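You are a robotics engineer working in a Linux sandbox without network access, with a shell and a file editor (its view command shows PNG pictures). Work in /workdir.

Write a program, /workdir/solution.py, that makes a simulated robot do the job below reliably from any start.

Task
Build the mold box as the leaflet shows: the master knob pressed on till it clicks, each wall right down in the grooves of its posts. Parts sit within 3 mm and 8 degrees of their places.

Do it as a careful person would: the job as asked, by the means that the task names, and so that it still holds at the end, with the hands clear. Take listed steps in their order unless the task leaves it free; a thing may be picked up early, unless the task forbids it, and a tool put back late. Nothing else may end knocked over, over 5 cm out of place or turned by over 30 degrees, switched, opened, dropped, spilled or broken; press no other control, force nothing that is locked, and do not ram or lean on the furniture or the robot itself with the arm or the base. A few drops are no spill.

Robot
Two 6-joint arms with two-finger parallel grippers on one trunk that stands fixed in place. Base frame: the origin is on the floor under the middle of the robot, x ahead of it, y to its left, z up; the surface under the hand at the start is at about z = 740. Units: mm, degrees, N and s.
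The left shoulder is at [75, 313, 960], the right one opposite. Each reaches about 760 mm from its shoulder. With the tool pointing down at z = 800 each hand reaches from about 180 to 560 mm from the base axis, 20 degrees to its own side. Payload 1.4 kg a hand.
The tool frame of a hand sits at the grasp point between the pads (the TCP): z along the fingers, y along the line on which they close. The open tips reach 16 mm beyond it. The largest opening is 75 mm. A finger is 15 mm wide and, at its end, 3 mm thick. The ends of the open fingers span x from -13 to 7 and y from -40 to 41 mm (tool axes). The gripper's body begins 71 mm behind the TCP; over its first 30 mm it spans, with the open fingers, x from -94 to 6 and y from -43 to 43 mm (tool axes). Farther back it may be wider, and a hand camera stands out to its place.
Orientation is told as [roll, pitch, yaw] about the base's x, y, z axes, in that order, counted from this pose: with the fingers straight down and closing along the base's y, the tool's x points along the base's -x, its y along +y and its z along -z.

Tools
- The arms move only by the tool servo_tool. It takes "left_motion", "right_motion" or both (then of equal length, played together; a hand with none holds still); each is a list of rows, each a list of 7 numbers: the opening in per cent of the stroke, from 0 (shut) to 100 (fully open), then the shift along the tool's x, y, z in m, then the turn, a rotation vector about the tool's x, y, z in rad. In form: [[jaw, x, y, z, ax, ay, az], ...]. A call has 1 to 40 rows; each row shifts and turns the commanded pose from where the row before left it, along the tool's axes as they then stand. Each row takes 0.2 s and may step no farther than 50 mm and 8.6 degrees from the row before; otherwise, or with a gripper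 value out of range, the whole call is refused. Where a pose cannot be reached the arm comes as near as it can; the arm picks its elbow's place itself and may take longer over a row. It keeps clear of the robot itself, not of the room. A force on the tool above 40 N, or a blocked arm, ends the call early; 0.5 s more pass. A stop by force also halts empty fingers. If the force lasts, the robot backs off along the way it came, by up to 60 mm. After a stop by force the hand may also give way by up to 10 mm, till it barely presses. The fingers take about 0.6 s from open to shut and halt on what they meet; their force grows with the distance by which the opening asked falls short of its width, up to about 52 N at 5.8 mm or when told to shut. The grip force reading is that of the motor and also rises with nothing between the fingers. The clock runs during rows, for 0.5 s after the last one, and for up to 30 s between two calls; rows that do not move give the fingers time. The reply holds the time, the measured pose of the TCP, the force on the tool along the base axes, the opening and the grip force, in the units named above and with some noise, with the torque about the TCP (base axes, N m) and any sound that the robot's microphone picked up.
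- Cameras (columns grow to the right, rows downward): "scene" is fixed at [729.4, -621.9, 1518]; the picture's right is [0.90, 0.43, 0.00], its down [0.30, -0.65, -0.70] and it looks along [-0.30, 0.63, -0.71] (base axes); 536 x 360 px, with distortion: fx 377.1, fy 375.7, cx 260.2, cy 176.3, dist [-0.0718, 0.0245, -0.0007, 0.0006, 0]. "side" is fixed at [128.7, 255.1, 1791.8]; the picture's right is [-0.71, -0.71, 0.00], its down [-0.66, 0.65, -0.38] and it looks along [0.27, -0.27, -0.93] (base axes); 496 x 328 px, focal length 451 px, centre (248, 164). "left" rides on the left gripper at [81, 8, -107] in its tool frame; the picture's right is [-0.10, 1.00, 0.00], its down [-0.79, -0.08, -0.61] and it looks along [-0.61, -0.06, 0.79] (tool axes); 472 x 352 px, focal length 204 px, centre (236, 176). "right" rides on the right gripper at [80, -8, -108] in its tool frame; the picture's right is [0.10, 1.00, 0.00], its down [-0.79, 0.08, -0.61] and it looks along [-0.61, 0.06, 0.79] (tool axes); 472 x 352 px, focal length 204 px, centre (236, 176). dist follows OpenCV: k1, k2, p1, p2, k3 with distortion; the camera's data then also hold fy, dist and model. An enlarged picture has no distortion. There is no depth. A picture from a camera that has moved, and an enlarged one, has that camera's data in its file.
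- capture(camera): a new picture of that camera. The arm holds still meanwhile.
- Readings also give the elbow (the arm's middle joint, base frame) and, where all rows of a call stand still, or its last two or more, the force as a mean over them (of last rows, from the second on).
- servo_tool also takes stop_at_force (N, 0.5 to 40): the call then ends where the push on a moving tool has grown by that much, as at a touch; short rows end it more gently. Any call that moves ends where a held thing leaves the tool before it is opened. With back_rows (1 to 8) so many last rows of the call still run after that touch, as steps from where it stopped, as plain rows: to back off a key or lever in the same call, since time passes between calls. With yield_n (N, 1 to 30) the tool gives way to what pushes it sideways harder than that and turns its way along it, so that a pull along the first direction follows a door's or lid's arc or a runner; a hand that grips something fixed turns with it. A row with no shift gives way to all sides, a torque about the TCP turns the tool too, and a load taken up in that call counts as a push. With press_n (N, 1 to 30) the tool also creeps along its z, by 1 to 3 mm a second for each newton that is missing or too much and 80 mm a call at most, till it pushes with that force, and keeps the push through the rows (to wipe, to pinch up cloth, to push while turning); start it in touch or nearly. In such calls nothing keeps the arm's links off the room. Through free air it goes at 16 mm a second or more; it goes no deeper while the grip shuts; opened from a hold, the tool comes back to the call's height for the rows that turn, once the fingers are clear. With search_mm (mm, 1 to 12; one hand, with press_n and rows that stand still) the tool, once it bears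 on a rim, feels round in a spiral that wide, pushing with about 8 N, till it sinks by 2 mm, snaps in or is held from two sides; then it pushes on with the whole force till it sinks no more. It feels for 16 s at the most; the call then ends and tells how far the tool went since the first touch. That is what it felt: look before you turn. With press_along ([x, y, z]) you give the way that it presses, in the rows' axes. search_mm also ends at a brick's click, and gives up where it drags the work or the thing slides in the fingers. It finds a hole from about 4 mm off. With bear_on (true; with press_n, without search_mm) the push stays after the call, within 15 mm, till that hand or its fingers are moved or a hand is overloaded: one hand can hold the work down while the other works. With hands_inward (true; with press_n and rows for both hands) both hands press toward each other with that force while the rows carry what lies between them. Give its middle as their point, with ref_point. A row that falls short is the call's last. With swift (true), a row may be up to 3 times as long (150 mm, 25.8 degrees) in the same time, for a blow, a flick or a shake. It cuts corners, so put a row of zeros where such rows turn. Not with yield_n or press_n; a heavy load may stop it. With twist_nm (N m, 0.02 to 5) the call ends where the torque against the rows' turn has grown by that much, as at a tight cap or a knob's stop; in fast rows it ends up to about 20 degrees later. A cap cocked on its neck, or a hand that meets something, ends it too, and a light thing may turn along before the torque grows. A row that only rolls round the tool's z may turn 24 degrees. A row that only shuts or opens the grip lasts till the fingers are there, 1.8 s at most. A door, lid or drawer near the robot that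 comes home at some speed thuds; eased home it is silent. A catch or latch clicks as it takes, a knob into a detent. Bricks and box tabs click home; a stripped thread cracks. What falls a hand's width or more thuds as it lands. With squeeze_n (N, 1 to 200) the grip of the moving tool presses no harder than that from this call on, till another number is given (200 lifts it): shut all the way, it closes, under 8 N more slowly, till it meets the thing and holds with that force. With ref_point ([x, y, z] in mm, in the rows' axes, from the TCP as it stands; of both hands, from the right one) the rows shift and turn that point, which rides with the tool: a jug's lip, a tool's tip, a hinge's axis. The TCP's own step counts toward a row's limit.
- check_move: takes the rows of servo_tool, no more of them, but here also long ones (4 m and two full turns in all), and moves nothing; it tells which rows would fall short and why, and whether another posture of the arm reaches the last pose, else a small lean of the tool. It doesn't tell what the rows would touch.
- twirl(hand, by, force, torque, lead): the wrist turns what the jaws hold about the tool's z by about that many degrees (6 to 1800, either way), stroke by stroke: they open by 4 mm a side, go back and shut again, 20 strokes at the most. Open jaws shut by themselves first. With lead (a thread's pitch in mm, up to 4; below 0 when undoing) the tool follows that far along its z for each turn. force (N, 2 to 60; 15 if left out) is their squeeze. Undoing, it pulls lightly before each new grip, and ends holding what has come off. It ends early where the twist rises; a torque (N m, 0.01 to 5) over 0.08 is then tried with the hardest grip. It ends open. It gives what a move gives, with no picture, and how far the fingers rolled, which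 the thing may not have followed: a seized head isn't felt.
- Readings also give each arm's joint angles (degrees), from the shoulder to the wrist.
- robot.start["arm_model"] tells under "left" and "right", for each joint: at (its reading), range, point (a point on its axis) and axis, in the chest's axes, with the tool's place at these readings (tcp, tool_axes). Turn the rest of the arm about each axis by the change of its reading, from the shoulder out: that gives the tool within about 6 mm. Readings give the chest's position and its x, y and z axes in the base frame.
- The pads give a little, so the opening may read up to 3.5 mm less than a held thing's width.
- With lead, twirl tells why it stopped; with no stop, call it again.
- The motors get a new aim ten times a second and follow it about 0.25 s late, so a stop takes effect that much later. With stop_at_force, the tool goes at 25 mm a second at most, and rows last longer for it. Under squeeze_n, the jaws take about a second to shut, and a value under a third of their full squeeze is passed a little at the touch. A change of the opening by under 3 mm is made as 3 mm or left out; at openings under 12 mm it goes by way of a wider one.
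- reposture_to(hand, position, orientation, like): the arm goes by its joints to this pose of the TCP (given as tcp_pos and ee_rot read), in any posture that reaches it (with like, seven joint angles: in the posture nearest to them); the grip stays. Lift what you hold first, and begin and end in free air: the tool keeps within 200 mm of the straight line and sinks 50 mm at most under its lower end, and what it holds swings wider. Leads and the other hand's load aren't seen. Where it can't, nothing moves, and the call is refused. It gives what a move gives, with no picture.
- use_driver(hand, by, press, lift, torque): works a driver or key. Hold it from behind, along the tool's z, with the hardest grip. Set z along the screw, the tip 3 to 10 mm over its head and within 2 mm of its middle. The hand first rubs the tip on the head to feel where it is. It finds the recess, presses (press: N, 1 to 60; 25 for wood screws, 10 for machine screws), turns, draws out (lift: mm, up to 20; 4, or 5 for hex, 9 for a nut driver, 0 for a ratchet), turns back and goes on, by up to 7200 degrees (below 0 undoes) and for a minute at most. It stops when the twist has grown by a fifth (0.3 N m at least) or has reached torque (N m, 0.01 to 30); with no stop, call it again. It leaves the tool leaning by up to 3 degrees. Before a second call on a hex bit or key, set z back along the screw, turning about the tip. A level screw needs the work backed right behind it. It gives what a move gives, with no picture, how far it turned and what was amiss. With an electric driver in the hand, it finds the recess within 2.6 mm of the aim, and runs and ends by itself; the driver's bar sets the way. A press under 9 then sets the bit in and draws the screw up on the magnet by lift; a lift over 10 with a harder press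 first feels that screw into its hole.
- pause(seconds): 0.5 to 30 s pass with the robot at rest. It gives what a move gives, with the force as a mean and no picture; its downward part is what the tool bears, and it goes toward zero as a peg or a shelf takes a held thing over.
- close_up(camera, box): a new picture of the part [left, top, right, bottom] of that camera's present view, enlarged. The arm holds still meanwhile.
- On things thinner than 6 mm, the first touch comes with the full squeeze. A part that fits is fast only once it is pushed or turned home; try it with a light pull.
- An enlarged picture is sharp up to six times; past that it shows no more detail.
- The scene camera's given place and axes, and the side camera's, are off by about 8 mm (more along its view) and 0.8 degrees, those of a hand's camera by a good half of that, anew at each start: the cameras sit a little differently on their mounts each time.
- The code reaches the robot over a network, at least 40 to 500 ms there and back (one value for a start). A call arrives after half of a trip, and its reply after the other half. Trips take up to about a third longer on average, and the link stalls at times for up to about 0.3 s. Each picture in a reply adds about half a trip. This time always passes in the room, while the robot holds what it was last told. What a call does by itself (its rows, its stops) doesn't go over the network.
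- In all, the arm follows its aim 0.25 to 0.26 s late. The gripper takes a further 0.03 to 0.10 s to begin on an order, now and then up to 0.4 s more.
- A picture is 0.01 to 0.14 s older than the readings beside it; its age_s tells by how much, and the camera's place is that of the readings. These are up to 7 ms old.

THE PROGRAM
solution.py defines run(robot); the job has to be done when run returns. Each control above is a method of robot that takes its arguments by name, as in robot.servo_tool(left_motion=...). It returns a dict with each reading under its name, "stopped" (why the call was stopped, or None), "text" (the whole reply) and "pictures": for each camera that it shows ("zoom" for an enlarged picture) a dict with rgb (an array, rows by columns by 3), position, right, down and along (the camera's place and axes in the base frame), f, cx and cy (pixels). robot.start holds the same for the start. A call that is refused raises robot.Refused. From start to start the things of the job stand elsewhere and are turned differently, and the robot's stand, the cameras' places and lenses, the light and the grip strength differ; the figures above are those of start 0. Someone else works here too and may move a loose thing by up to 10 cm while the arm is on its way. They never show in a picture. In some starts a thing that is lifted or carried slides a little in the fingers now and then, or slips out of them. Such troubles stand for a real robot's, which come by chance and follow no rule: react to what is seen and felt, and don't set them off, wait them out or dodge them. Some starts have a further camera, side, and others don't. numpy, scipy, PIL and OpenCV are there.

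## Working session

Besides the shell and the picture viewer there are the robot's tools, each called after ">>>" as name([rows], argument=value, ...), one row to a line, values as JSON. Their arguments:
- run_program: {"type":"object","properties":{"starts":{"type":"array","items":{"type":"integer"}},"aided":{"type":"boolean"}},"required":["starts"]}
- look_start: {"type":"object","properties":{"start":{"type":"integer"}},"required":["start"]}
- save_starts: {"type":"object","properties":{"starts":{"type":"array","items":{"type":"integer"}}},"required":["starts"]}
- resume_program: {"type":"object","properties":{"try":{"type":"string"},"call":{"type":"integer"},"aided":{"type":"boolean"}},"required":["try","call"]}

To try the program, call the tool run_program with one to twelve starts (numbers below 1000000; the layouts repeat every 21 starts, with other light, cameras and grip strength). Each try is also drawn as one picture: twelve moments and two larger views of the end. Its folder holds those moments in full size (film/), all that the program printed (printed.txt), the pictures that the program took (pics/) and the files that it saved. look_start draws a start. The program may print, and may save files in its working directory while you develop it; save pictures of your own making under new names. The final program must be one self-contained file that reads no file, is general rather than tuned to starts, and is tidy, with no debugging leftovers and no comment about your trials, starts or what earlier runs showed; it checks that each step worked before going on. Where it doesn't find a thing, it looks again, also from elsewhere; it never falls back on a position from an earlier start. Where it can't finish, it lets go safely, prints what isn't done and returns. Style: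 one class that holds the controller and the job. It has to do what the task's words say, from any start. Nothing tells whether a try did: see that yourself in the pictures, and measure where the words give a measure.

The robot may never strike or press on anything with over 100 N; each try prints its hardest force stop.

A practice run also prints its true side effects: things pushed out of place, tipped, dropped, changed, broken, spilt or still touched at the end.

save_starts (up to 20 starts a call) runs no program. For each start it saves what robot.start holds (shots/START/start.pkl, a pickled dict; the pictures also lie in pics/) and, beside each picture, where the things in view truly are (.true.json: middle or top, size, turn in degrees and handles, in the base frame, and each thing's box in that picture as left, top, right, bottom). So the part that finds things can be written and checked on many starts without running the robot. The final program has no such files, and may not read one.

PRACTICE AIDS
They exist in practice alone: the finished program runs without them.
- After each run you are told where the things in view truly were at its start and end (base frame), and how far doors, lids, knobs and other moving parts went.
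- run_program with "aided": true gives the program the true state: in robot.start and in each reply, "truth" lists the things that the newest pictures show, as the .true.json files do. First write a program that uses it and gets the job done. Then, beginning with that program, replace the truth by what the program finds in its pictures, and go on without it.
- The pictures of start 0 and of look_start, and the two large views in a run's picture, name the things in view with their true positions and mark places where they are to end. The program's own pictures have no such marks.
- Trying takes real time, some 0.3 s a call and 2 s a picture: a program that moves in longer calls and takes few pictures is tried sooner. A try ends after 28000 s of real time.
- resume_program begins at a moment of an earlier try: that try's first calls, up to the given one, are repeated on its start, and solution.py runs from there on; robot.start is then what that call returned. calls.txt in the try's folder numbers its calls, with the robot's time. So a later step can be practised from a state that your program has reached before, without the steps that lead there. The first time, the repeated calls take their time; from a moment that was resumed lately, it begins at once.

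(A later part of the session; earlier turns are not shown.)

```bash
cd /workdir && cat src/b_arm.py src/d_models.py
```

```text
# ---------------------------------------------------------------------------
# An arm. Its six angles turn about z, y, y, y, x and z of its root, and are
# zero with the upper arm upright and the fingers straight down.
# ---------------------------------------------------------------------------

JOINT_AXES = np.eye(3)[[2, 1, 1, 1, 0, 2]]
JOINT_POINTS = np.array([[0, 0, 0], [20, 0, 0], [20, 0, 264], [265, 0, 324],
                         [265, 0, 250], [265, 0, 250]], float)
TOOL_AT_ZERO = pose_of((221, 0, 83.7), TOOL_DOWN)
WRIST_IN_TOOL = apply(inverse(TOOL_AT_ZERO), JOINT_POINTS[5])
JOINT_LIMITS = np.radians([[-140, -87, -68, -177, -87, -117], [140, 117, 84, -3, 87, 117]])
STRAIGHT_ELBOW, EASY_STRETCH = np.radians([-76.2, -50.0])
LINK_WEIGHTS = np.array([12.0, 10.0, 13.0])


def tool_pose(reply, name):
    """A tool's pose as the motors tell it."""
    turn = Rotation.from_euler("xyz", reply[name + "_ee_rot"], degrees=True)
    return pose_of(reply[name + "_tcp_pos"], turn.as_matrix() @ TOOL_DOWN)


def forward(root, angles):
    """The tool's pose, and a point on each joint's axis with its direction."""
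    pose, points, axes = root, [], []
    for point, axis, angle in zip(JOINT_POINTS, JOINT_AXES, angles):
        points.append(apply(pose, point))
        axes.append(pose[:3, :3] @ axis)
        turn = rotation(axis * angle)
        pose = pose @ pose_of(point - turn @ point, turn)
    return pose @ TOOL_AT_ZERO, np.array(points), np.array(axes)


def backward(root, poses):
    """The angles for each of the tool poses; out of reach, the arm is stretched."""
    local = inverse(root) @ poses
    wrist = local[..., :3, :3] @ WRIST_IN_TOOL + local[..., :3, 3]
    swing = np.arctan2(wrist[..., 1], wrist[..., 0])
    cos, sin = np.cos(swing)[..., None], np.sin(swing)[..., None]
    x, y, z = np.moveaxis(local[..., :3, :3] @ TOOL_DOWN, -2, 0)
    x, y = cos * x + sin * y, cos * y - sin * x
    pitch = np.arctan2(x[..., 2], z[..., 2])
    roll = np.arcsin(np.clip(-y[..., 2], -1, 1))
    spin = np.arctan2(y[..., 0], y[..., 1])
    upper, fore, drop = np.diff(JOINT_POINTS[1:5], axis=0)
    out = np.hypot(wrist[..., 0], wrist[..., 1]) - JOINT_POINTS[1, 0] - drop[2] * np.sin(pitch)
    high = wrist[..., 2] - drop[2] * np.cos(pitch)
    a, b = np.linalg.norm(upper), np.linalg.norm(fore)
    bend = np.arccos(np.clip((out ** 2 + high ** 2 - a * a - b * b) / (2 * a * b), -1, 1))
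    shoulder = np.arctan2(out, high) - np.arctan2(b * np.sin(bend), a + b * np.cos(bend))
    elbow = bend - np.arctan2(fore[0], fore[2])
    return np.stack([swing, shoulder, elbow, pitch - shoulder - elbow, roll, spin], axis=-1)


def leeway(angles):
    """How far, in degrees, the joints are from the nearest of their limits."""
    return np.degrees(np.minimum(angles - JOINT_LIMITS[0], JOINT_LIMITS[1] - angles).min(axis=-1))


def limited(angles, stretch=JOINT_LIMITS[0, 2]):
    """The angles within their limits; an arm that may stretch no farther points the same way."""
    excess = max(stretch - angles[2], 0)
    return np.clip(angles + excess * np.array([0, -0.49, 1, -0.51, 0, 0]), *JOINT_LIMITS)


def line(root, start, end, mm, degrees):
    """Tool poses along a straight line, at most so far apart; closer where the arm is stretched."""
    elbows = np.maximum(backward(root, np.array([start, end]))[:, 2], JOINT_LIMITS[0, 2])
    gentle = np.ptp(18.0 ** 2 / np.degrees(elbows - STRAIGHT_ELBOW))
    count = int(max(gentle, *(gap(end, start) / np.array([mm, degrees])))) + 1
    step = difference(end, start)
    return [nudged(start, step * share) for share in np.linspace(0, 1, count + 1)[1:]]


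def gravity_torques(root, angles):
    """Roughly what the links' weight puts on each joint, in N m."""
    tool, points, axes = forward(root, angles)
    middles = (points[1:4] + np.array([points[2], points[3], tool[:3, 3]])) / 2
    torques = np.cross(middles[None] - points[:, None], -UP) * LINK_WEIGHTS[:, None] / 1000
    carried = np.arange(3) >= np.minimum(np.arange(6) - 1, 2)[:, None]
    return np.einsum("jl,jlk,jk->j", carried, torques, axes)

# ---------------------------------------------------------------------------
# The things of the job and the hand. A thing's origin is the middle of its
# foot; the plate's is the middle of its top.
# ---------------------------------------------------------------------------

TABLE = 740.0
PLATE_HEIGHT = 11.8
PEG_X, PEG_Y, PEG_HEIGHT, PIN_HEIGHT = 40.0, 52.0, 16.5, 10.5
POST_HEIGHT = 50.0
SLOT_FLOOR, HOLDER_HEIGHT = 4.0, 16.0

Kind = make_dataclass("Kind", "name shape colour low high outlines probes".split(), eq=False)


def kind_of(name, shape, colour, size, bottom=0.0, lit_part=None, probes=None):
    """A kind of thing.

    In the shade its colour may show on the lit part alone. The probes are
    points that have its colour, and points around it that do not.
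    """
    half = np.array(size) / 2
    middle = UP * (bottom + half[2])
    if probes is None:
        grid = np.array(list(product((-1, -0.5, 0, 0.5, 1), repeat=3)))
        core = middle + 0.6 * half * np.array(list(product((-1, 0, 1), repeat=3)))
        probes = (core[clearances(core, shape.solids) < 0],
                  middle + grid[(np.abs(grid) == 1).sum(axis=1) >= 2] * (1.05 * half + 8))
    return Kind(name, shape, colour, middle - half, middle + half,
                [shape, lit_part] if lit_part else [shape], probes)


def around(kind, pose, margin):
    """The corners of a box around a thing."""
    return apply(pose, list(product(*zip(kind.low - margin, kind.high + margin))))


def standing(pose):
    """The pose set upright on the table."""
    return upright(np.r_[pose[:2, 3], TABLE], yaw_of(pose))


def plate_shape():
    peg = loft(ring(square(3.5), 0), ring(square(3.5), PEG_HEIGHT - 1.8),
               ring(square(2.3), PEG_HEIGHT))
    pin = lathe((3.7, 0), (3.7, PIN_HEIGHT - 1.5), (2.6, PIN_HEIGHT))
    tabs = [box(-12, 12, y, y + 22, 1.2 - PLATE_HEIGHT, 5 - PLATE_HEIGHT) for y in (74, -96)]
    pegs = [placed(peg, pose_of((x, y, 0))) for x in (PEG_X, -PEG_X) for y in (PEG_Y, -PEG_Y)]
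    return joined([box(-62, 62, -74, 74, 1.2 - PLATE_HEIGHT, 0), pin] + tabs + pegs)


def post_shape(half=11.0, groove=2.5, back=6.5):
    """A post has grooves in its +x and +y faces."""
    outline = np.array([[-half, -half], [half, -half], [half, -groove], [back, -groove],
                        [back, groove], [half, groove], [half, half], [groove, half],
                        [groove, back], [-groove, back], [-groove, half], [-half, half]])
    pieces = [(-half, back, -half, back), (-half, half, -half, -groove),
              (-half, -groove, -half, half), (groove, half, groove, half)]
    return Shape(loft_edges([ring(outline, 0), ring(outline, POST_HEIGHT)]),
                 joined(box(*piece, 0, POST_HEIGHT) for piece in pieces).solids)


def wall_shape(half):
    """A wall tapers towards its lower and its upper edge."""
    full, edge = rectangle(-half, half, -2, 2), rectangle(2 - half, half - 2, -0.9, 0.9)
    return loft(ring(edge, 0), ring(full, 3), ring(full, 47), ring(edge, 50))


def knob_shape():
    """The knob's head has eight flats, the first of them towards +x."""
    corners = np.radians(np.add.outer(np.arange(0, 360, 45), [-17.8, 17.8]).ravel())
    outline = 21.05 * np.c_[np.cos(corners), np.sin(corners)]
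    head = Shape(loft_edges([ring(outline, 11.1), ring(outline, 24.8)]),
                 lathe((20.1, 11.1), (20.1, 24.8)).solids)
    rings = [ring(circle(20.5 * np.cos(angle), 32), 26.1 + 4 * np.sin(angle))
             for angle in np.radians([0, 15, 30, 45, 60, 72, 84])]
    cone = np.vstack([ring(circle(19.5, 12), 26.1), 30.1 * UP])
    dome = Shape(loft_edges(rings)[32:], solid(cone))
    return joined([lathe((11.05, 0), (11.05, 11.1)), head, dome])


def leaflet_kind(half=210.0, depth=96.5, ridge=38.0, top=265.0):
    """The leaflet faces -x and leans back; it is known by its foot."""
    shape = loft(ring(rectangle(-depth, depth, -half, half), 0),
                 ring(rectangle(ridge, ridge + 1, -half, half), top))
    along = np.linspace(12 - half, half - 12, 9)
    face = [(z * (depth + ridge) / top - depth, y, z) for y in along for z in (12, 30)]
    table = [(-depth - 15, y, 0) for y in along]
    table += [(x - depth, y, 0) for x in (5, 15, 25, 35) for y in (half + 30, -half - 30)]
    return kind_of("leaflet", shape, "white", (2 * depth, 2 * half, top),
                   probes=(np.array(face), np.array(table)))


PLATE = kind_of("plate", plate_shape(), "white", (124, 148, PLATE_HEIGHT), -PLATE_HEIGHT,
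                lit_part=box(-62, 62, -74, 74, -0.2, 0))
LEAFLET = leaflet_kind()
HOLDER = kind_of("holder", box(-56, 56, -82, 82, 0, HOLDER_HEIGHT), "wood",
                 (112, 164, HOLDER_HEIGHT))
KNOB = kind_of("knob", knob_shape(), "red", (41, 41, 30))
POST = kind_of("post", post_shape(), "blue", (22, 22, POST_HEIGHT))
LONG_WALL = kind_of("long wall", wall_shape(45), "green", (90, 4, 50))
SHORT_WALL = kind_of("short wall", wall_shape(33), "green", (66, 4, 50))
WALLS = (LONG_WALL, SHORT_WALL)
COUNTS = {LEAFLET: 1, HOLDER: 1, KNOB: 1, POST: 4, LONG_WALL: 2, SHORT_WALL: 2}
SEARCH_YAWS = {HOLDER: range(0, 180, 15), POST: range(0, 360, 15), KNOB: range(0, 45, 15)}
SLOTS = ((-66, LONG_WALL), (-22, SHORT_WALL), (22, LONG_WALL), (66, SHORT_WALL))

# The places on the plate, in the order of building: the poses that will do, and how high
# over the plate a part's foot first meets what it goes onto or into.
Site = namedtuple("Site", "kind poses entry")


def site_of(kind, x, y, yaws, entry):
    return Site(kind, np.array([upright((x, y, 0), yaw) for yaw in yaws]), entry)


STEPS = (
    [site_of(KNOB, 0, 0, range(0, 360, 30), PIN_HEIGHT - 1.5)],
    [site_of(POST, PEG_X, y, [yaw], PEG_HEIGHT) for y, yaw in ((-PEG_Y, 90), (PEG_Y, 180))],
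    [site_of(POST, -PEG_X, y, [yaw], PEG_HEIGHT) for y, yaw in ((-PEG_Y, 0), (PEG_Y, 270))],
    [site_of(LONG_WALL, PEG_X, 0, [90, 270], POST_HEIGHT)],
    [site_of(LONG_WALL, -PEG_X, 0, [90, 270], POST_HEIGHT)],
    [site_of(SHORT_WALL, 0, y, [0, 180], POST_HEIGHT) for y in (PEG_Y, -PEG_Y)],
)

# A grasp is the tool's pose on a part, the part's width there, and what speaks against it.
Grasps = namedtuple("Grasps", "poses widths drawbacks")


def grasps_of(width, yaws, spots, tilts=range(-20, 66, 5)):
    """Each spot is the TCP's distance back from the part's middle, its height and a drawback."""
    rows = [(upright((0, 0, 0), yaw) @ pose_of((-back, 0, z), tool_axes(0, tilt)), width, drawback)
            for yaw, (back, z, drawback), tilt in product(yaws, spots, tilts)]
    return Grasps(*map(np.array, zip(*rows)))


POST_SPOTS = ((0, 38, 0.0), (7, 44, 1.0), (10, 50, 3.0), (16, 50, 14.0))
WALL_SPOTS = ((0, 38, 0.0), (10, 38, 0.3), (-10, 38, 0.5), (20, 40, 1.0), (0, 46, 2.0),
              (12, 47, 2.5))
GRASPS = {
    KNOB: grasps_of(40.5, range(0, 360, 15), ((2, 23, 0.0), (8, 26, 1.0)), range(10, 56, 5)),
    POST: grasps_of(22.0, range(0, 360, 90), POST_SPOTS),
    LONG_WALL: grasps_of(4.0, (0, 180), WALL_SPOTS),
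    SHORT_WALL: grasps_of(4.0, (0, 180), WALL_SPOTS),
}

# A wall has play: where the hand reaches no other way, it may be tipped a little in its slot, or
# as it enters its grooves. Each way to tip it comes with a drawback.
LEANS = [(pose_of(matrix=rotation([np.radians(angle), 0, 0])), drawback) for angle, drawback in
         ((0, 0), (3, 4), (-3, 4), (6, 7), (-6, 7), (9, 11), (-9, 11))]
TIPPED_DEPTH = 12.0
FINGERTIP = 16.0


def squared(hold, kind):
    """A part's pose in the tool, set square and midway between the pads."""
    across = hold[1, :3] * [1, 1, 0] if kind is KNOB else np.round(hold[1, :3])
    turn = Rotation.align_vectors([[0, 1, 0]], [hold[:3, :3] @ across])[0].as_matrix()
    hold = pose_of(matrix=turn) @ hold
    return shifted(hold, [0, -apply(hold, (kind.low + kind.high) / 2)[1], 0])


def believed_held(pose, tool, kind):
    """A belief in a held part's pose, which the pads fix in three ways out of six."""
    rates = np.eye(6)
    rates[:3, 3:] = np.cross(np.eye(3), tool[:3, 3] - pose[:3, 3]).T
    rates = np.kron(np.eye(2), tool[:3, :3].T) @ rates
    degrees = 3.0 if kind is KNOB else (1.0, 4.0, 1.0)
    return pose, rates.T @ believed(pose, (3.0, 0.7, 3.0), degrees)[1] @ rates


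FULL_OPENING = 75.0
FINGER_RINGS = ((-68, -94, 4.0, 27.0), (-45, -60.8, 3.07, 19.6), (-6.7, -24.2, 0.08, 4.75),
                (16, -6.6, 0.0, 1.87))


def finger_rings(opening, side):
    """A finger's cross-sections from its root to its tip, in the tool's frame."""
    return [ring(rectangle(back, 7, *sorted(side * (opening / 2 + np.array([inner, outer])))), z)
            for z, back, inner, outer in FINGER_RINGS]


def hand_shape(opening):
    """The gripper; only the fingers' ends are known well enough to have edges."""
    fingers = [finger_rings(opening, side) for side in (1, -1)]
    edges = np.concatenate([loft_edges(rings[1:]) for rings in fingers])
    pieces = [loft(*rings[at:at + 2]) for rings in fingers for at in range(3)]
    return Shape(edges[edges[:, :2, 2].max(axis=1) > -40],
                 joined(pieces + [box(-94, 9, -50, 50, -170, -62)]).solids)


# The robot's own bulk: a hand with its camera, the beam between the shoulders, and an arm's link.
HAND = kind_of("hand", joined([box(-94, 9, -62, 62, -240, -62), box(-60, 9, -45, 45, -62, 16),
                               box(9, 102, -28, 28, -135, -92)]), "dark", (204, 124, 256), -240)
BEAM = kind_of("beam", box(-150, 185, -435, 435, -170, -85), "dark", (335, 870, 85), -170)
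LINK = kind_of("link", box(-55, 55, -55, 55, -40, 300), "dark", (110, 110, 340), -40)


def lattice(low, high, step):
    """Points on the faces of a box."""
    axes = [np.linspace(a, b, int(np.ceil((b - a) / step)) + 1) for a, b in zip(low, high)]
    points = np.array(list(product(*axes)))
    return points[((points == low) | (points == high)).any(axis=1)]


def hand_points(opening):
    """Points over the fingers, and over the rest of the hand with its camera."""
    fingers = []
    for side in (1, -1):
        rings = np.array(finger_rings(opening, side))
        for first, last, count in zip(rings[:-1], rings[1:], (2, 5, 5)):
            for section in np.linspace(first, last, count + 1)[1:]:
                across = int(np.ptp(section[:, 0]) / 10) + 2
                fingers += [np.linspace(section[0], section[1], across),
                            np.linspace(section[3], section[2], across)]
    gripper = lattice((-94, -62, -105), (9, 62, -68), 22)
    wrist = lattice((-85, -42, -210), (0, 42, -125), 45)
    camera = lattice((62, -28, -135), (102, 28, -92), 22)
    bracket = lattice((15, -8, -125), (60, 8, -100), 25)
    return np.vstack(fingers), np.vstack([gripper, wrist, camera, bracket])
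```

```bash
cd /workdir && cat src/g_map.py src/i_hand.py
```

```text
    # -- Keeping the map ----------------------------------------------------

    def find_leaflet(self, arm, wide):
        """Maps the leaflet, and strikes off what were only its pictures of the parts."""
        screens = self.screens(arm, wide)
        rests = [upright((0, 0, 0), yaw) for yaw in range(-60, 61, 5)]
        score, rough = sweep(wide, tint_of(wide, LEAFLET.colour), LEAFLET, table_grid(12, 1000),
                             rests, screens)
        if score > 0.7:
            fit = best_fit(wide, LEAFLET, [rough], (30, 30, 3), (0.7, 0.7, 10), screens, 20)
            show("leaflet", wide, LEAFLET.shape, fit, screens)  # DBG
            if fit.support > 0.6 and fit.count > 80:
                leaflet = self.add(LEAFLET, standing(fit.pose))
                for thing in self.known(HOLDER) + self.known(KNOB) + self.known(POST):
                    if (inverse(leaflet.pose) @ self.place_of(thing))[0, 3] > LEAFLET.low[0]:
                        self.forget(thing)

    def examine(self, arm, kind, guesses, mm, degrees, *without):
        """A close look at a thing on the table: its pose and whether its turn is sure, or None."""
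        view = self.look(arm, around(kind, guesses[0], 10 + mm))
        screens = self.screens(arm, view, *without)
        reach = (mm + 8) * view.f / gap(view.pose, guesses[0])[0]
        fit = best_fit(view, kind, guesses, (mm, mm, min(mm, 6)), (0.7, 0.7, degrees), screens,
                       reach)
        shown = shown_share(view, kind, fit.pose, screens) or 0.0
        show(f"{kind.name} {shown:.2f}", view, kind.shape, fit, screens)  # DBG
        if (fit.support < {KNOB: 0.5, POST: 0.6, HOLDER: 0.7}[kind] or fit.count < 30 or shown < 0.7
                or abs(fit.pose[2, 3] - TABLE) > 18):
            return None
        pose = by_notches(view, fit.pose, screens) if kind is POST else fit.pose
        return (fit.pose, False) if pose is None else (pose, True)

    def scan(self, arm):
        """Brings the map up to date with what a hand sees from where it is.

        Returns leads to what it could not make out: how likely each is, its kind and its place.
        """
        wide, leads = self.look(arm), []
        if self.missing(LEAFLET):
            self.find_leaflet(arm, wide)
        for kind in (HOLDER, KNOB, POST):
            tint = tint_of(wide, kind.colour)
            for thing in self.known(kind):
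                pose = self.place_of(thing)
                shown = shown_share(wide, kind, pose, self.screens(arm, wide, thing), 8)
                if shown is not None and shown < 0.4 and not thing.on:
                    log("gone", kind.name, pose[:3, 3], shown)  # DBG
                    self.forget(thing)
                else:
                    blank(wide, tint, around(kind, pose, 6))
            leads += self.seek(arm, kind, wide, tint)
        for holder in self.known(HOLDER):
            if any(map(self.missing, WALLS)) and framed(wide, HOLDER, holder.pose):
                self.fill_holder(arm, holder)
            leads += [(0.5, kind, holder.pose[:3, 3]) for kind in WALLS if self.missing(kind)][:1]
        return leads

    def seek(self, arm, kind, wide, tint):
        """Examines the likeliest spots for things of a kind; returns those left in doubt."""
        leads = []
        rests = [upright((0, 0, 0), yaw) for yaw in SEARCH_YAWS[kind]]
        while self.missing(kind) and len(leads) < 3:
            score, rough = sweep(wide, tint, kind, table_grid(8 if kind is HOLDER else 4, 850),
                                 rests if kind is HOLDER else rests[:1], self.screens(arm, wide))
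            if score < 0.35:
                break
            pose, sure = self.examine(arm, kind, [shifted(rest, rough[:3, 3]) for rest in rests],
                                      30 if kind is HOLDER else 12, 10) or (rough, False)
            if sure and framed(wide, kind, pose):
                log("found", kind.name, pose[:3, 3], yaw_of(pose), round(score, 2))  # DBG
                self.add(kind, standing(pose))
            else:
                leads.append((score, kind, rough[:3, 3]))
            blank(wide, tint, around(kind, pose if sure else rough, 3))
        return leads

    def walls_in(self, view, pose, screens):
        """The walls that show in a holder at a pose: the merit, slot and kind of each."""
        pose = fit_shape([view], HOLDER.shape, pose, believed(pose, 4, 1), NOTHING, (6, 4, 2)).pose
        walls = []
        for y, kind in SLOTS:
            guess = pose @ pose_of((0, y, SLOT_FLOOR))
            fit = fit_shape([view], kind.shape, guess, believed(guess, 1, 1),
                            joined([screens, placed(HOLDER.shape, pose)]), (3, 2))
            show("in holder", view, kind.shape, fit, screens)  # DBG
            if fit.support > 0.5 and (shown_share(view, kind, fit.pose, screens, 6) or 0) > 0.1:
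                walls.append((merit_of(fit), y, kind))
        return walls

    def fill_holder(self, arm, holder):
        """Finds which way round the holder stands, and which walls are in it."""
        self.things = [thing for thing in self.things if thing.on is not holder]
        view = self.look(arm, around(HOLDER, shifted(holder.pose, UP * 20), 25))
        screens = self.screens(arm, view, holder)
        poses = [turned(holder.pose, turn) for turn in (0, 180)]
        ways = [(pose, self.walls_in(view, pose, screens)) for pose in poses]
        log("holder ways", [[round(wall[0]) for wall in walls] for _, walls in ways])  # DBG
        holder.pose, walls = max(ways, key=lambda way: sum(wall[0] for wall in way[1]))
        for _, y, kind in sorted(walls, reverse=True):
            if self.missing(kind):
                self.add(kind, pose_of((0, y, SLOT_FLOOR)), holder)
        if not walls:
            self.forget(holder)

    def missing(self, kind):
        """Whether the map lacks a thing of the kind."""
        return len(self.known(kind)) < COUNTS[kind]

    def follow(self, kind, spot):
        """Looks at a spot from up to three sides, till a thing of the kind is made out there."""
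        options, solids = [], self.scene().solids
        for arm, turn, tilt, distance in product(self.arms, (0, 35, -35, 70, -70), (0, 15, 30),
                                                 (270, 330)):
            yaw = self.heading(arm, spot) + turn
            pose = self.viewpoint(arm, spot, yaw, tilt, distance)
            if pose is not None:
                blocked = hidden(apply(pose, [arm.mount[:3, 3]]), spot + UP * 20, solids)[0]
                cost = 100 * blocked + tilt + abs(turn) / 3 + distance / 10
                options.append((cost, yaw, arm, pose))
        tried = []
        for _, yaw, arm, pose in sorted(options, key=lambda option: option[0]):
            there = any(gap(thing.pose, pose_of(spot))[0] < 25 for thing in self.known(kind))
            if there or not self.missing(kind) or len(tried) == 3:
                return
            if all(abs(yaw - other) > 30 for other in tried):
                tried.append(yaw)
                self.travel(arm, pose)
                self.scan(arm)

    def survey(self):
        """Looks from one lookout after another, following up leads, till all is on the map."""
        for first in (0, 2, 4):
            leads = []
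            for arm in self.arms[::-1]:
                for pose in self.lookouts(arm)[first:first + 2][::-1]:
                    if any(map(self.missing, COUNTS)):
                        self.travel(arm, pose)
                        leads += self.scan(arm)
            for _, kind, spot in sorted(leads, key=lambda lead: -lead[0])[:6]:
                self.follow(kind, spot)

    # -- Fine moves ---------------------------------------------------------

    def aim_for(self, arm, pose, force=(0, 0, 0), point=(0, 0, 0)):
        """The aim that holds the tool at a true pose while it bears on a point with a force."""
        _, points, axes = forward(arm.root, backward(arm.root, pose))
        torques = np.cross(axes, point - points) @ force / 1000
        angles = self.angles_for(arm, pose) + arm.lead + torques / STIFFNESS
        return forward(arm.root, limited(angles))[0]

    def come_down(self, arm, pose, afresh=False):
        """Comes to a true pose with every joint turning the way it will go on downwards.

        Friction then holds each joint back alike every time, and the lead that makes up for
        it is learnt.
        """
        angles = self.angles_for(arm, pose)
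        way = angles - self.angles_for(arm, shifted(pose, UP * 15))
        way[[0, 4, 5]] = 4 * DEAD_BAND[[0, 4, 5]]
        if afresh:
            arm.lead = np.clip(way / 3, -DEAD_BAND, DEAD_BAND)
        above, *rest = [forward(arm.root, limited(angles + arm.lead - share * way))[0]
                        for share in (1, 0.7, 0.4, 0.15, 0, 0)]
        self.send(arm, line(arm.root, arm.aim, above, 20.0, 5.0) + [above] + rest)
        miss = angles - backward(arm.root, self.reading(arm))
        log("come", difference(self.tool(arm), pose) * [1, 1, 1, 57.3, 57.3, 57.3], np.degrees(arm.lead), level=1)  # DBG
        if gap(self.tool(arm), pose)[0] > 15:
            raise Setback(f"the {arm.name} hand met something")
        arm.lead = arm.lead + (0.6 if afresh else 0.35) * miss

    def settle(self, arm, pose, within, afresh=False):
        """Comes down to a true pose again and again, till the tool is within so many mm of it."""
        for attempt in range(3):
            self.come_down(arm, pose, afresh and attempt == 0)
            miss = difference(self.tool(arm), pose)
            if np.linalg.norm(miss[:3] * [1, 1, 0.4]) < within:
                break

    def relax(self, arm):
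        """Takes the load off whatever the hand bears on."""
        self.send(arm, [self.aim_for(arm, self.tool(arm))] * 2)

    def rise(self, arm, height):
        """Goes straight up."""
        start = self.tool(arm)
        angles = self.angles_for(arm, start)
        way = self.angles_for(arm, shifted(start, UP * 10)) - angles
        lead = backward(arm.root, arm.aim) - angles
        arm.lead = np.where(np.abs(way) > 0.002, np.sign(way) * DEAD_BAND, lead)
        steps = [step for step in (2, 6, 12, 20, 35, 50, 70) if step < height] + [height]
        self.send(arm, [self.aim_for(arm, shifted(start, UP * step)) for step in steps])
        log("rise", difference(self.tool(arm), start) * [1, 1, 1, 57.3, 57.3, 57.3], level=1)  # DBG
```

```bash
cd /workdir && cat tools/replay.py tools/devtail.py tools/build.py; ls runs/042_start319 runs/042_start319/pics | head -30; ls tmp/*.py exp | head -80
```

```text
"""replay(run, own=True, upto=None): runs that run's solution (or the current one) on its recorded replies."""
import sys; sys.path.insert(0,'/workdir/tools')
from dev import *
class End(BaseException): pass
class Fake:
    class Refused(Exception): pass
    def __init__(s,start,calls,upto): s.start=start; s.calls=calls[:upto]; s.i=0
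    def __getattr__(s,name):
        def call(**kw):
            if s.i>=len(s.calls) or s.calls[s.i][0]!=name: raise End(s.i)
            r=s.calls[s.i][2]; s.i+=1
            if isinstance(r,str): raise s.Refused(r)
            return r
        return call
def rundir(run): return sorted(glob.glob(f'/workdir/runs/*{run}') or glob.glob(f'/workdir/runs/{run}_*'))[-1]
def replay(run,own=True,upto=None,patch=None):
    d=rundir(run); start,calls=pickle.load(open(d+'/calls.pkl','rb'))
    g={}; f=d+'/solution.py' if own else '/workdir/solution.py'; exec(compile(open(f).read(),f,'exec'),g); g['REPLAY']=True
    init=g['MoldBox'].__init__
    def keep(self,robot): g['job']=self; init(self,robot)
    g['MoldBox'].__init__=keep
    if patch: patch(g)
    try: g['run'](Fake(start,calls,upto))
    except End as e: print('replay ended at call',e,'of',len(calls))
    return g
def draw(shown,cols=4,s=1.0,plain=False):
    sheet([cv2.resize(rgb_of(v),None,fx=s,fy=s,interpolation=cv2.INTER_CUBIC) if plain else overlay(v,placed(sh,f.pose),scr,s=s) for i,n,v,sh,f,scr in shown],cols,labels=[f'{i} {n} {f.support:.2f} {f.count}' for i,n,v,sh,f,scr in shown])
if __name__=='__main__':
    # replay.py RUN FIRST LAST [name filter] [cols] [scale]
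    a=sys.argv; g=replay(a[1],upto=int(a[3])+1)
    sh=[x for x in g['_SHOWN'] if int(a[2])<=x[0]<=int(a[3]) and (len(a)<5 or any(k in x[1] for k in a[4].split(',')))]
    print(len(sh),'fits'); draw(sh[-16:],int(a[5]) if len(a)>5 else 4,float(a[6]) if len(a)>6 else 1.0)


import pickle as _pickle, traceback as _traceback, time as _time
np.set_printoptions(precision=2, suppress=True, linewidth=220)
STORE = {}; _LOG = []; _CALLS = []; _SHOWN = []; REPLAY = False
def log(*a, level=0):
    _LOG.append(f"{level} [{len(_CALLS)}] " + " ".join(str(np.round(x, 2)) if isinstance(x, float) else str(x) for x in a))
def show(name, view, shape, fit, screens=NOTHING):
    log("fit", name, round(float(fit.support), 2), fit.count, level=2)
    if REPLAY: _SHOWN.append((len(_CALLS), name, view, shape, fit, screens))
class _Recorder:
    def __init__(s, robot):
        s._r = robot; s.start = robot.start; s.Refused = robot.Refused
    def __getattr__(s, name):
        def call(**kw):
            try: r = getattr(s._r, name)(**kw)
            except s.Refused as e:
                _CALLS.append((name, kw, str(e))); raise
            _CALLS.append((name, kw, r)); return r
        return call
_real_run = run
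def run(robot):
    t0 = _time.process_time()
    try: _real_run(_Recorder(robot))
    except Exception:
        log(_traceback.format_exc()); print("EXC", _traceback.format_exc()[-160:])
    log("cpu", _time.process_time() - t0)
    if not REPLAY:
        _pickle.dump((dict(robot.start), _CALLS), open("calls.pkl", "wb"))
        _pickle.dump({k: (tuple(tuple(x) if isinstance(x, View) else x for x in v) if isinstance(v, tuple) else v) for k, v in STORE.items()}, open("store.pkl", "wb"))
        open("log.txt", "w").write("\n".join(_LOG) + "\n")

def remarks(reply):
    return [l for l in reply["text"].splitlines() if not l.startswith(("left_", "right_", "time", "chest", "left joints", "right joints", "stops so far"))]

MARKS = {}; RESUME = globals().get("RESUME")
_KINDS = {k.name: k for k in globals().values() if isinstance(k, Kind)}
def _pack(x, things):
    if isinstance(x, Kind): return ("@kind", x.name)
    if isinstance(x, Thing):
        if not any(x is t for t in things): things.append(x)
        return ("@thing", [x is t for t in things].index(True))
    if isinstance(x, View): return ("@view", x.tones.shape, x.pose, x.f, x.centre)
    if isinstance(x, Arm): return ("@ns", _pack(vars(x), things))
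    if isinstance(x, Sighting): return ("@sighting", tuple(x))
    if isinstance(x, dict): return ("@dict", [(_pack(k, things), _pack(v, things)) for k, v in x.items()])
    if isinstance(x, (list, tuple, set)): return ("@" + type(x).__name__, [_pack(v, things) for v in x])
    return x
def _unpack(x, things):
    if not isinstance(x, tuple): return x
    if x[0] == "@kind": return _KINDS[x[1]]
    if x[0] == "@thing": return things[x[1]]
    if x[0] == "@view": return View(np.zeros(x[1], np.float32), *x[2:])
    if x[0] == "@Site":
        kind, poses, _ = (_unpack(v, things) for v in x[1])
        return [s for step in STEPS for s in step if s.kind is kind and np.allclose(s.poses[0], poses[0])][0]
    if x[0] == "@sighting": return Sighting(*x[1])
    if x[0] == "@ns":
        d = _unpack(x[1], things); return Arm(**d) if "side" in d else Sighting(**d)
    if x[0] == "@dict": return {_unpack(k, things): _unpack(v, things) for k, v in x[1]}
    return {"@list": list, "@tuple": tuple, "@set": set}[x[0]](_unpack(v, things) for v in x[1])
def checkpoint(job):
    things = []; state = _pack({k: v for k, v in vars(job).items() if k not in ("robot", "reply", "failures")}, things)
    bodies = []
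    while len(bodies) < len(things): bodies.append(_pack(vars(things[len(bodies)]), things))
    at = len(_CALLS) + (RESUME[0] if RESUME else 0)
    MARKS[at] = _pickle.dumps((state, bodies, {k: v for k, v in job.reply.items() if k != "pictures"})); log("checkpoint", at)
    if not REPLAY: _pickle.dump(MARKS, open("marks.pkl", "wb"))
def restore(job, robot, blob):
    state, bodies, reply = _pickle.loads(blob)
    things = [Thing.__new__(Thing) for _ in bodies]
    for t, b in zip(things, bodies): vars(t).update(_unpack(b, things))
    vars(job).update(_unpack(state, things)); job.robot, job.reply, job.failures = robot, reply, (Setback, robot.Refused)
if RESUME:
    import base64 as _b64, zlib as _zlib
    MoldBox.__init__ = lambda self, robot: restore(self, robot, _zlib.decompress(_b64.b64decode(RESUME[1])))
import sys,glob
final='final' in sys.argv
extra=[a for a in sys.argv[1:] if a.endswith('.py')]
t=''.join(open(n).read() for n in sorted(glob.glob('/workdir/src/[a-z]_*.py')))
if final: t=''.join(l for l in t.splitlines(True) if not l.rstrip().endswith('# DBG'))
else:
    for a in sys.argv[1:]:
        if a.startswith('resume='):
            import pickle,base64,zlib
            run,call=a[7:].split(':'); d=sorted(glob.glob(f'/workdir/runs/{run}*'))[-1]
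            t+=f"\nRESUME = ({call}, {base64.b64encode(zlib.compress(pickle.load(open(d+'/marks.pkl','rb'))[int(call)]))!r})\n"
    t+=''.join('\n'+open(e).read() for e in extra)+open('/workdir/tools/devtail.py').read()
open('/workdir/solution.py','w').write(t); compile(t,'solution.py','exec'); print(len(t.splitlines()),'lines')
runs/042_start319:
calls.txt
film
film.png
pics
printed.txt
solution.py

runs/042_start319/pics:
000_left.json
000_left.png
000_right.json
000_right.png
000_scene.json
000_scene.png
000_side.json
000_side.png
002_right.json
002_right.png
004_zoom.json
004_zoom.png
005_right.json
005_right.png
006_zoom.json
006_zoom.png
009_zoom.json
009_zoom.png
011_zoom.json
011_zoom.png
014_zoom.json
tmp/e.py
tmp/final_v1.py
tmp/lint.py
tmp/p1.py
tmp/p2.py
tmp/p3.py
tmp/p4.py
tmp/q1.py
tmp/q2.py
tmp/q3.py
tmp/q4.py
tmp/q5.py
tmp/q6.py
tmp/sol_m8.py
tmp/t1.py
tmp/t2.py
tmp/t3.py
tmp/t4.py
tmp/v.py
tmp/v2.py
tmp/v3.py
tmp/w.py

exp:
base.py
e1.py
e2.py
e3.py
e4.py
e5.py
e6.py
k1.py
k2.py
k3.py
k4.py
m1.py
m10.py
m11.py
m12.py
m13.py
m14.py
m15.py
m16.py
m17.py
m18.py
m19.py
m2.py
m20.py
m21.py
m22.py
m23.py
m24.py
m25.py
m26.py
m27.py
m3.py
m4.py
m5.py
m6.py
m7.py
m8.py
m9.py
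x1.py
x2.py
x3.py
x4.py
x5.py
x6.py
x7.py
x8.py
```

```bash
cd /workdir && python3 tools/build.py && cat src/e_control.py
```

```text
2118 lines


# ---------------------------------------------------------------------------
# The controller and the job.
# ---------------------------------------------------------------------------

# An arm's errors: six joint offsets, six sags per N m, and a nudge of its camera about the TCP.
ERROR_MEAN = np.r_[np.zeros(6), np.radians([0, 0, 0.2, 0.1, 0.3, 0]), np.zeros(6)]
ERROR_SPREAD = np.r_[np.radians([2.5] * 6 + [0.01, 0.1, 0.1, 0.2, 0.3, 0.1]), [0.7] * 3,
                     np.radians([0.5] * 3)]
MODEL_SPREAD = np.r_[[0.3] * 3, np.radians([0.08] * 3)]
BACKLASH = np.radians(0.1)
DEAD_BAND = np.radians([0.2, 0.45, 0.55, 0.5, 0.27, 0.3])
STIFFNESS = np.array([80.0, 80.0, 80.0, 10.0, 10.0, 10.0])
USUAL_TORQUES = np.array([0, 9.0, 5.0, 0.5, 0, 0])

PATIENCE, SETBACK_WEAR = 40, 3  # steps allowed for each part, and how many a setback counts for
SEATED, FLUSH = 2.0, 2.5  # how high over its seat a part may seem, in the hand and once let go
STAND_OFF = 50.0  # from how high over a part the hand comes down on it
PICK_SPARE, RELEASE_SPARE = 18.0, 12.0  # how much wider than a part the jaws open
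REGRASP_COST = 3.0

# A thing's pose counts from the thing that it is on, if any.
Thing = make_dataclass("Thing", "kind pose on".split(), eq=False)

# Where an arm's camera saw the plate, with the arm's angles and the torques on its joints.
Sighting = namedtuple("Sighting", "arm angles torques plate noise")

# Where a held part goes next, how it is tipped there, and what each grasp costs from there on.
Goal = namedtuple("Goal", "seat lean costs")

Arm = make_dataclass("Arm", [
    "name", "side", "root",
    "errors",   # what its readings are off by
    "learnt",   # whether these have been found
    "mount",    # its camera's pose on the tool
    "frame",    # that camera's whole view, as the robot tells it
    "grey",     # the table's colour to that camera
    "aim",      # the commanded pose
    "astray",   # whether a stop has left that in doubt
    "lead",     # how far each joint is commanded ahead, against its friction
    "jaw",      # the commanded opening
    "held",     # the thing in the hand
    "hold",     # that thing's pose in the tool
    "grasp",    # which of its grasps that is
    "site",     # where it is bound for
    "lean",     # how it is to be tipped there
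], eq=False)


class Setback(Exception):
    """A step did not work."""


class MoldBox:
    """Builds the mold box with two soft arms, by what their hand cameras see."""

    def __init__(self, robot):
        self.robot, self.reply = robot, robot.start
        self.arms = [self.new_arm("right", -1), self.new_arm("left", 1)]
        self.failures = (Setback, robot.Refused, np.linalg.LinAlgError)
        self.things = [Thing(BEAM, pose_of(robot.start["chest position"]), None)]
        self.plate = None
        self.sightings = []
        self.misses = []  # the arms and tool poses that did not work
        self.unchecked = []  # the parts on the plate that are yet to be seen right down
        self.snapped = False
        self.inspected = False

    def new_arm(self, name, side):
        start = self.robot.start
        chest = pose_of(start["chest position"], np.array(start["chest axes"]).T)
        x, y, _ = start["arm_model"][name]["point"][0]
        aim, camera = tool_pose(start, name), camera_pose(start["pictures"][name])
        mount, grey = inverse(aim) @ camera, np.full(3, 100.0)
        return Arm(name, side, root=upright(apply(chest, (x, y, 0))), errors=ERROR_MEAN.copy(),
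                   learnt=False, mount=mount, frame=view_of(start["pictures"][name], mount, grey),
                   grey=grey, aim=aim, astray=False, lead=np.zeros(6), jaw=FULL_OPENING,
                   held=None, hold=None, grasp=None, site=None, lean=np.eye(4))

    # -- Where a hand is ----------------------------------------------------

    def reading(self, arm):
        return tool_pose(self.reply, arm.name)

    def opening(self, arm):
        return self.reply[arm.name + "_gripper_width"]

    def joint_errors(self, arm, angles):
        return arm.errors[:6] + arm.errors[6:12] * gravity_torques(arm.root, angles)

    def tool(self, arm, reading=None):
        """The tool's true pose at a reading, by default the latest."""
        angles = backward(arm.root, self.reading(arm) if reading is None else reading)
        return forward(arm.root, angles + self.joint_errors(arm, angles))[0]

    def angles_for(self, arm, pose):
        """The motors' angles that put the tool at a true pose."""
        true = backward(arm.root, pose)
        return true - self.joint_errors(arm, true - arm.errors[:6])

    def mount(self, arm):
        """The camera's true pose on the tool."""
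        return nudged(np.eye(4), arm.errors[12:]) @ arm.mount

    def calibrate(self):
        """Fits both arms' errors and the plate's place to all sightings of the plate."""
        size = len(ERROR_MEAN)
        for _ in range(3):
            information = np.diag(np.r_[ERROR_SPREAD, ERROR_SPREAD, 100, 100, 1] ** -2.0)
            pull = information @ np.r_[np.concatenate([ERROR_MEAN - arm.errors
                                                       for arm in self.arms]), 0, 0, 0]
            for seen in self.sightings:
                arm = self.arms[seen.arm]
                tool, points, axes = forward(
                    arm.root, seen.angles + arm.errors[:6] + arm.errors[6:12] * seen.torques)
                plate = tool @ self.mount(arm) @ seen.plate
                miss = difference(self.plate.pose, plate)
                joints = np.c_[np.cross(axes, plate[:3, 3] - points), axes].T
                own = tool[:3, :3].T
                shifts = np.c_[own, np.zeros((3, 3))].T
                turns = np.c_[np.cross(own, plate[:3, 3] - tool[:3, 3]), own].T
                rates = np.zeros((6, len(pull)))
                rates[:, seen.arm * size:][:, :size] = np.c_[joints, joints * seen.torques,
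                                                             shifts, turns]
                rates[[0, 1, 5], [-3, -2, -1]] = -1
                weight = np.linalg.inv(seen.noise + np.outer(joints[:, 0], joints[:, 0])
                                       * BACKLASH ** 2)
                information += rates.T @ weight @ rates
                pull += rates.T @ weight @ miss
            step = np.linalg.solve(information, pull)
            for index, arm in enumerate(self.arms):
                arm.errors = arm.errors + step[index * size:][:size]
            self.plate.pose = nudged(self.plate.pose, np.r_[step[-3:-1], 0, 0, 0, step[-1]])

    # -- Moving -------------------------------------------------------------

    def send(self, arm, aims):
        """Plays a row for each aim, more for a long step; a stretched arm gets time to settle."""
        rows, ends = [], [arm.aim]
        stretched = backward(arm.root, aims[-1])[2] < EASY_STRETCH - 0.04
        for aim in aims + aims[-1:] * 5 * int(stretched):
            for end in line(arm.root, ends[-1], aim, 48.0, 8.0):
                step = inverse(ends[-1]) @ end
                row = np.round(np.r_[step[:3, 3] / 1000, rotation_vector(step[:3, :3])], 4)
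                rows.append([100 * arm.jaw / FULL_OPENING] + row.tolist())
                ends.append(ends[-1] @ pose_of(1000 * row[:3], rotation(row[3:])))
        for first in range(0, len(rows), 40):
            self.reply = self.robot.servo_tool(**{arm.name + "_motion": rows[first:first + 40]})
            arm.aim = ends[first:first + 41][-1]
            self.snapped |= any(sound in self.reply["text"] for sound in ("snap", "click"))
            log("send", arm.name, len(rows), difference(self.reading(arm), arm.aim)[:3], self.reply[arm.name + "_contact_force"], self.reply["stopped"], level=1)  # DBG
            if remarks(self.reply): log("remark", remarks(self.reply))  # DBG
            if self.reply["stopped"]:
                arm.aim, arm.astray = self.reading(arm), True
                raise Setback(f"the {arm.name} arm was {self.reply['stopped']}")

    def restate_aim(self, arm):
        """In free air, makes sure of the commanded pose, which a stop leaves in doubt."""
        aim = shifted(self.reading(arm), UP * 8)
        turn = Rotation.from_matrix(aim[:3, :3] @ TOOL_DOWN).as_euler("xyz", degrees=True)
        try:
            self.reply = self.robot.reposture_to(
                hand=arm.name, position=aim[:3, 3].tolist(), orientation=turn.tolist(),
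                like=self.reply[arm.name + "_joint angles"])
        except self.robot.Refused:
            log("REFUSED")  # DBG
            return
        arm.aim, arm.astray = aim, False

    def set_jaw(self, arm, opening):
        arm.jaw = float(np.clip(opening, 0, FULL_OPENING))
        self.send(arm, [arm.aim] * 3)

    def obstacles(self, *without):
        """The things that no hand holds, but for those named."""
        without += tuple(arm.held for arm in self.arms)
        return [(thing.kind, self.place_of(thing)) for thing in self.things if thing not in without]

    def scene(self, *without):
        """The joint shape of these things."""
        return joined(placed(kind.shape, pose) for kind, pose in self.obstacles(*without))

    def other(self, arm):
        return self.arms[1 - self.arms.index(arm)]

    def limbs(self, arm, tool):
        """An arm's hand, forearm and upper arm as obstacles, with its tool at a pose."""
        joints = forward(arm.root, backward(arm.root, tool))[1]
        links = [pose_of(first, Rotation.align_vectors([last - first], [UP])[0].as_matrix())
                 for first, last in zip(joints[1:3], joints[2:4])]
        return [(HAND, tool)] + [(LINK, link) for link in links]

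    def place_of(self, thing):
        return self.place_of(thing.on) @ thing.pose if thing.on else thing.pose

    def clearance(self, points, poses, obstacles, enough=16.0):
        """For each pose of the points, how near they come to the table or an obstacle."""
        x, y, z = np.float32(np.swapaxes(poses[:, :3], 0, 1)) @ np.float32(ring(points, 1).T)
        nearest = np.minimum(z.min(axis=1) - TABLE, enough)
        for kind, pose in obstacles:
            corners = around(kind, pose, enough)
            low, high = corners.min(axis=0), corners.max(axis=0) + UP * PEG_HEIGHT * (kind is PLATE)
            close = np.nonzero((z < high[2]) & (x > low[0]) & (x < high[0])
                               & (y > low[1]) & (y < high[1]))
            local = apply(inverse(pose), np.c_[x[close], y[close], z[close]])
            np.minimum.at(nearest, close[0], clearances(local, kind.shape.solids))
        return nearest

    def route(self, arm, stops):
        """True poses and aims along a way through the stops, by the joints."""
        angles = np.array([limited(self.angles_for(arm, stop), EASY_STRETCH) for stop in stops])
        path = []
        for first, last in zip(angles[:-1], angles[1:]):
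            way = [forward(arm.root, between)[0] for between in np.linspace(first, last, 9)]
            longest = np.max([gap(*pair) for pair in zip(way[1:], way)], axis=0)
            count = int(8 * max(longest / [30.0, 6.0])) + 1
            path += list(np.linspace(first, last, count + 1)[1:])
        aims = [forward(arm.root, between)[0] for between in path]
        return np.array([self.tool(arm, aim) for aim in aims]), aims

    def travel(self, arm, goal):
        """Takes the hand, with what it holds, over everything to a pose in free air."""
        self.park(self.other(arm))
        self.fly(arm, goal)

    def way(self, arm, goal):
        """The aims of a free way to a pose, or None."""
        nearest = forward(arm.root, limited(self.angles_for(arm, goal)))[0]
        if gap(self.tool(arm, nearest), goal)[0] > 15:
            return None
        start = self.tool(arm, arm.aim)
        points = np.vstack(hand_points(max(arm.jaw, self.opening(arm))))
        if arm.held:
            points = np.vstack([points, apply(arm.hold, lattice(arm.held.kind.low,
                                                                arm.held.kind.high, 12))])
        obstacles = self.obstacles() + self.limbs(self.other(arm), self.tool(self.other(arm)))
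        margin = min(15.0, self.clearance(points, np.array([start, goal]), obstacles).min() - 1)
        ready = pose_of((380, 180 * arm.side, 960), tool_axes(0, 15))
        for detour, lift in product(([], [ready]), (0, 25, 50, 90, 140)):
            level = max(start[2, 3], goal[2, 3]) + lift
            high = [shifted(end, UP * min(level - end[2, 3], 40 + lift)) for end in (start, goal)]
            poses, aims = self.route(arm, [start, high[0], *detour, high[1], goal])
            if self.clearance(points, poses, obstacles).min() >= margin:
                return aims + aims[-1:]
        return None

    def fly(self, arm, goal):
        """Takes the hand to a pose by a free way, with the other hand where it is."""
        if arm.astray:
            self.restate_aim(arm)
        aims = self.way(arm, goal)
        if aims is None:
            raise Setback(f"there is no free way for the {arm.name} hand")
        self.send(arm, aims)

    def park(self, arm):
        """Takes a hand aside, clear of the work."""
        aside = pose_of((280, 450 * arm.side, 980), tool_axes(0, 5))
        if gap(self.tool(arm), aside)[0] > 50:
            self.fly(arm, aside)
```

>>> run_program(starts=[319])

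```text
start 319: the program ran to its end; ended at 908 s after 422 calls; force stops 0; side effects: none; picture: runs/043_start319/film.png
truly, at the start (base frame, mm): corner post middle [503.0, -234.0, 765.0], turned 145.0 degrees; corner post middle [514.0, -182.0, 765.0], turned 119.0 degrees; corner post middle [404.0, -369.0, 765.0], turned -14.0 degrees; corner post middle [552.0, -335.0, 765.0], turned -27.0 degrees; long mold wall middle [438.0, 235.0, 769.0], turned -101.0 degrees; short mold wall middle [481.0, 226.0, 769.0], turned -101.0 degrees; long mold wall middle [524.0, 217.0, 769.0], turned -101.0 degrees; short mold wall middle [567.0, 209.0, 769.0], turned -101.0 degrees; master knob middle [679.0, -114.0, 755.0], turned -79.0 degrees; wall holder middle [502.0, 222.0, 748.0], turned -101.0 degrees
truly, at the end (base frame, mm): corner post middle [559.0, -52.0, 777.0], turned 89.0 degrees; corner post middle [559.0, 52.0, 777.0], turned 178.0 degrees; corner post middle [479.0, 52.0, 777.0], turned -90.0 degrees; corner post middle [479.0, -52.0, 777.0], turned 2.0 degrees; long mold wall middle [559.0, 1.0, 777.0], turned -90.0 degrees; short mold wall middle [519.0, -52.0, 777.0], turned 0.0 degrees; long mold wall middle [479.0, 1.0, 777.0], turned -90.0 degrees; short mold wall middle [519.0, 53.0, 777.0], turned -180.0 degrees; master knob middle [519.0, 0.0, 767.0], turned -87.0 degrees; wall holder middle [502.0, 221.0, 748.0], turned -101.0 degrees
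wear [4, 3, 3, 3, 3, 3, 3, 3, 3, 10]
The mold box is built.
```

```bash
cd /workdir && python3 tools/build.py final; grep -E "^0" runs/043_start319/log.txt | cut -c1-170 | head -70; ls runs/*/marks.pkl | wc -l
```

```text
2007 lines
0 [0] checkpoint 0
0 [19] checkpoint 19
0 [39] checkpoint 39
0 [42] found knob [ 675.4  -102.29  738.77] 39.46 0.77
0 [43] found post [ 554.83 -332.38  734.26] -26.89 0.73
0 [44] found post [ 503.98 -230.03  734.62] 146.08 0.75
0 [45] found post [ 513.38 -175.53  737.07] 119.84 0.75
0 [64] found holder [494.79 226.89 740.22] 79.3 0.88
0 [68] holder ways [[2, 1, 9, 7], [34, 31, 18, 18]]
0 [86] found post [ 404.57 -366.54  738.11] -12.8 0.82
0 [86] plan knob 3.39 right 7
0 [88] part knob 10 [-1.72 -3.72 -2.22  0.    0.    0.  ]
0 [94] part knob 3 [ 0.41  0.44 -0.5   0.    0.    0.  ]
0 [95] grip 41.1 51.0 [-0.39  1.1  -1.7 ]
0 [96] checkpoint 96
0 [96] goal knob [514.69   5.08 751.8 ] 0.0 0.89
0 [97] watch 13 0.62
0 [100] both [ 0.24  0.34 -1.15 -1.05  0.03 -1.74] [ 0.34  0.35 -0.35] 0.81 184 2
0 [100] over [-2.64 -0.17 30.33 -0.67  0.86  0.01]
0 [104] both [-0.43 -0.07  0.36 -0.03 -0.49  0.01] [ 0.28  0.33 -0.33] 0.85 184 2
0 [104] over [-1.71 -1.93 12.36 -0.08 -0.21 -0.  ]
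0 [106] bear [0. 0. 5.] [0 0 0] [0.88 0.54 8.81] [-1.8, -1.7, 3.3]
0 [107] bear [0. 0. 8.] [-0.  -0.  -2.5] [-1.08  0.21  4.02] [1.4, -0.2, 1.9]
0 [109] both [-0.36  0.1   0.15  0.15 -1.77  0.5 ] [ 0.38  0.17 -0.16] 0.85 179 2
0 [109] over [-0.04  0.19  4.35  0.06 -2.07  0.  ]
0 [110] bear [-0. -0. -1.] [0 0 0] [0.77 0.39 1.44] [-2.9, -2.4, 4.0]
0 [111] bear [0.   0.   1.44] [ 0. -0. -0.] [ 1.1  -0.83  2.13] [4.8, 2.7, 0.1]
0 [113] both [ 0.02 -0.02 -0.02 -0.04 -0.04 -0.1 ] [ 0.36  0.2  -0.18] 0.81 181 2
0 [113] over [ 0.19  0.28  1.71 -0.25 -0.23 -0.  ]
0 [114] bear [0 0 0] [  4.79   0.12 -12.  ] [-1.02  1.11 -1.53] [-7.8, -3.8, 13.5]
0 [115] bear [0 0 0] [  5.98   0.15 -15.01] [-1.42  0.49 -2.4 ] [-6.9, -4.4, 17.1]
0 [116] remark ['heard: snap']
0 [116] bear [0 0 0] [  7.18   0.18 -18.01] [-2.07  1.87 -3.67] [-8.0, -6.2, 17.5]
0 [117] bear [0 0 0] [ 0.  0. -0.] [0.27 0.04 0.42] [4.1, 2.7, 0.5]
0 [120] checkpoint 120
0 [122] stands knob [ 0.07 -0.02  0.37 -0.19  0.05 -0.41] 0.81 254 2
0 [122] checkpoint 122
0 [122] plan post 1.9 right 226
0 [125] part post 10 [-3.05  1.65 -0.67  0.    0.   -0.07]
0 [126] part post 12 [-0.78  0.52 -1.94  0.    0.   -0.22]
0 [132] part post 3 [ 0.28  1.88  0.26  0.    0.   -0.4 ]
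0 [134] grip 21.1 51.1 [-0.86  0.63 -2.1 ]
0 [135] checkpoint 135
0 [135] goal post [555.15 -46.57 751.8 ] 0.0 1.75
0 [136] watch 7 0.81
0 [139] both [ 0.14  0.18 -0.76 -0.01  0.06 -0.49] [ 0.18 -0.02 -0.49] 0.94 336 2
0 [139] over [ 0.45  0.21 43.73 -0.16  0.24  0.71]
0 [143] both [ 0.01 -0.1   0.12  0.23 -0.06  0.21] [ 0.08  0.21 -0.28] 0.96 329 2
0 [143] over [-2.26  0.55 19.22  0.19  0.11 -0.24]
0 [145] bear [ 0.   0.  12.5] [0 0 0] [-0.07  0.22 13.3 ] [5.8, 3.3, 1.5]
0 [146] bear [ 0.   0.  15.5] [ 0.  -0.  -2.5] [-0.25  0.51  9.94] [-0.1, -0.2, 1.5]
0 [148] both [-0.11 -0.01  0.1   0.03 -0.09  0.1 ] [ 0.07  0.24 -0.18] 0.96 323 2
0 [148] over [-0.32  0.   10.21 -0.09  0.06  0.13]
0 [149] bear [-0. -0. -1.] [0 0 0] [-0.08 -0.55  0.74] [0.2, -0.1, 1.3]
0 [150] bear [0.   0.   0.74] [ 0. -0. -0.] [-0.33 -0.97  1.02] [3.9, 1.6, 2.1]
0 [152] both [ 0.06  0.03 -0.13 -0.13 -0.03 -0.14] [ 0.11  0.11 -0.32] 0.92 322 2
0 [152] over [ 0.04 -0.18  0.63 -0.29  0.15  0.5 ]
0 [155] checkpoint 155
0 [157] stands post [ 0.23  0.1   0.5  -0.02 -0.26  0.69] 0.95 428 2
0 [157] checkpoint 157
0 [157] plan post 2.93 right 156
0 [160] part post 10 [-1.39 -4.84 -0.83  0.    0.   -0.13]
0 [164] part post 3 [0.61 3.01 0.86 0.   0.   2.82]
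0 [166] grip 21.5 50.7 [-1.12 -0.37  0.31]
0 [167] checkpoint 167
0 [167] goal post [554.22  57.43 751.8 ] 0.0 2.41
0 [168] watch 6 0.91
0 [171] both [ 0.35  0.3  -0.89  0.34  0.1  -0.01] [ 0.3   0.34 -0.01] 0.95 230 2
0 [171] over [-1.74  1.46 44.34 -0.09  0.5  -0.49]
0 [175] both [ 0.05 -0.08 -0.05  0.22  0.07  0.25] [0.22 0.56 0.24] 0.91 227 2
89
```

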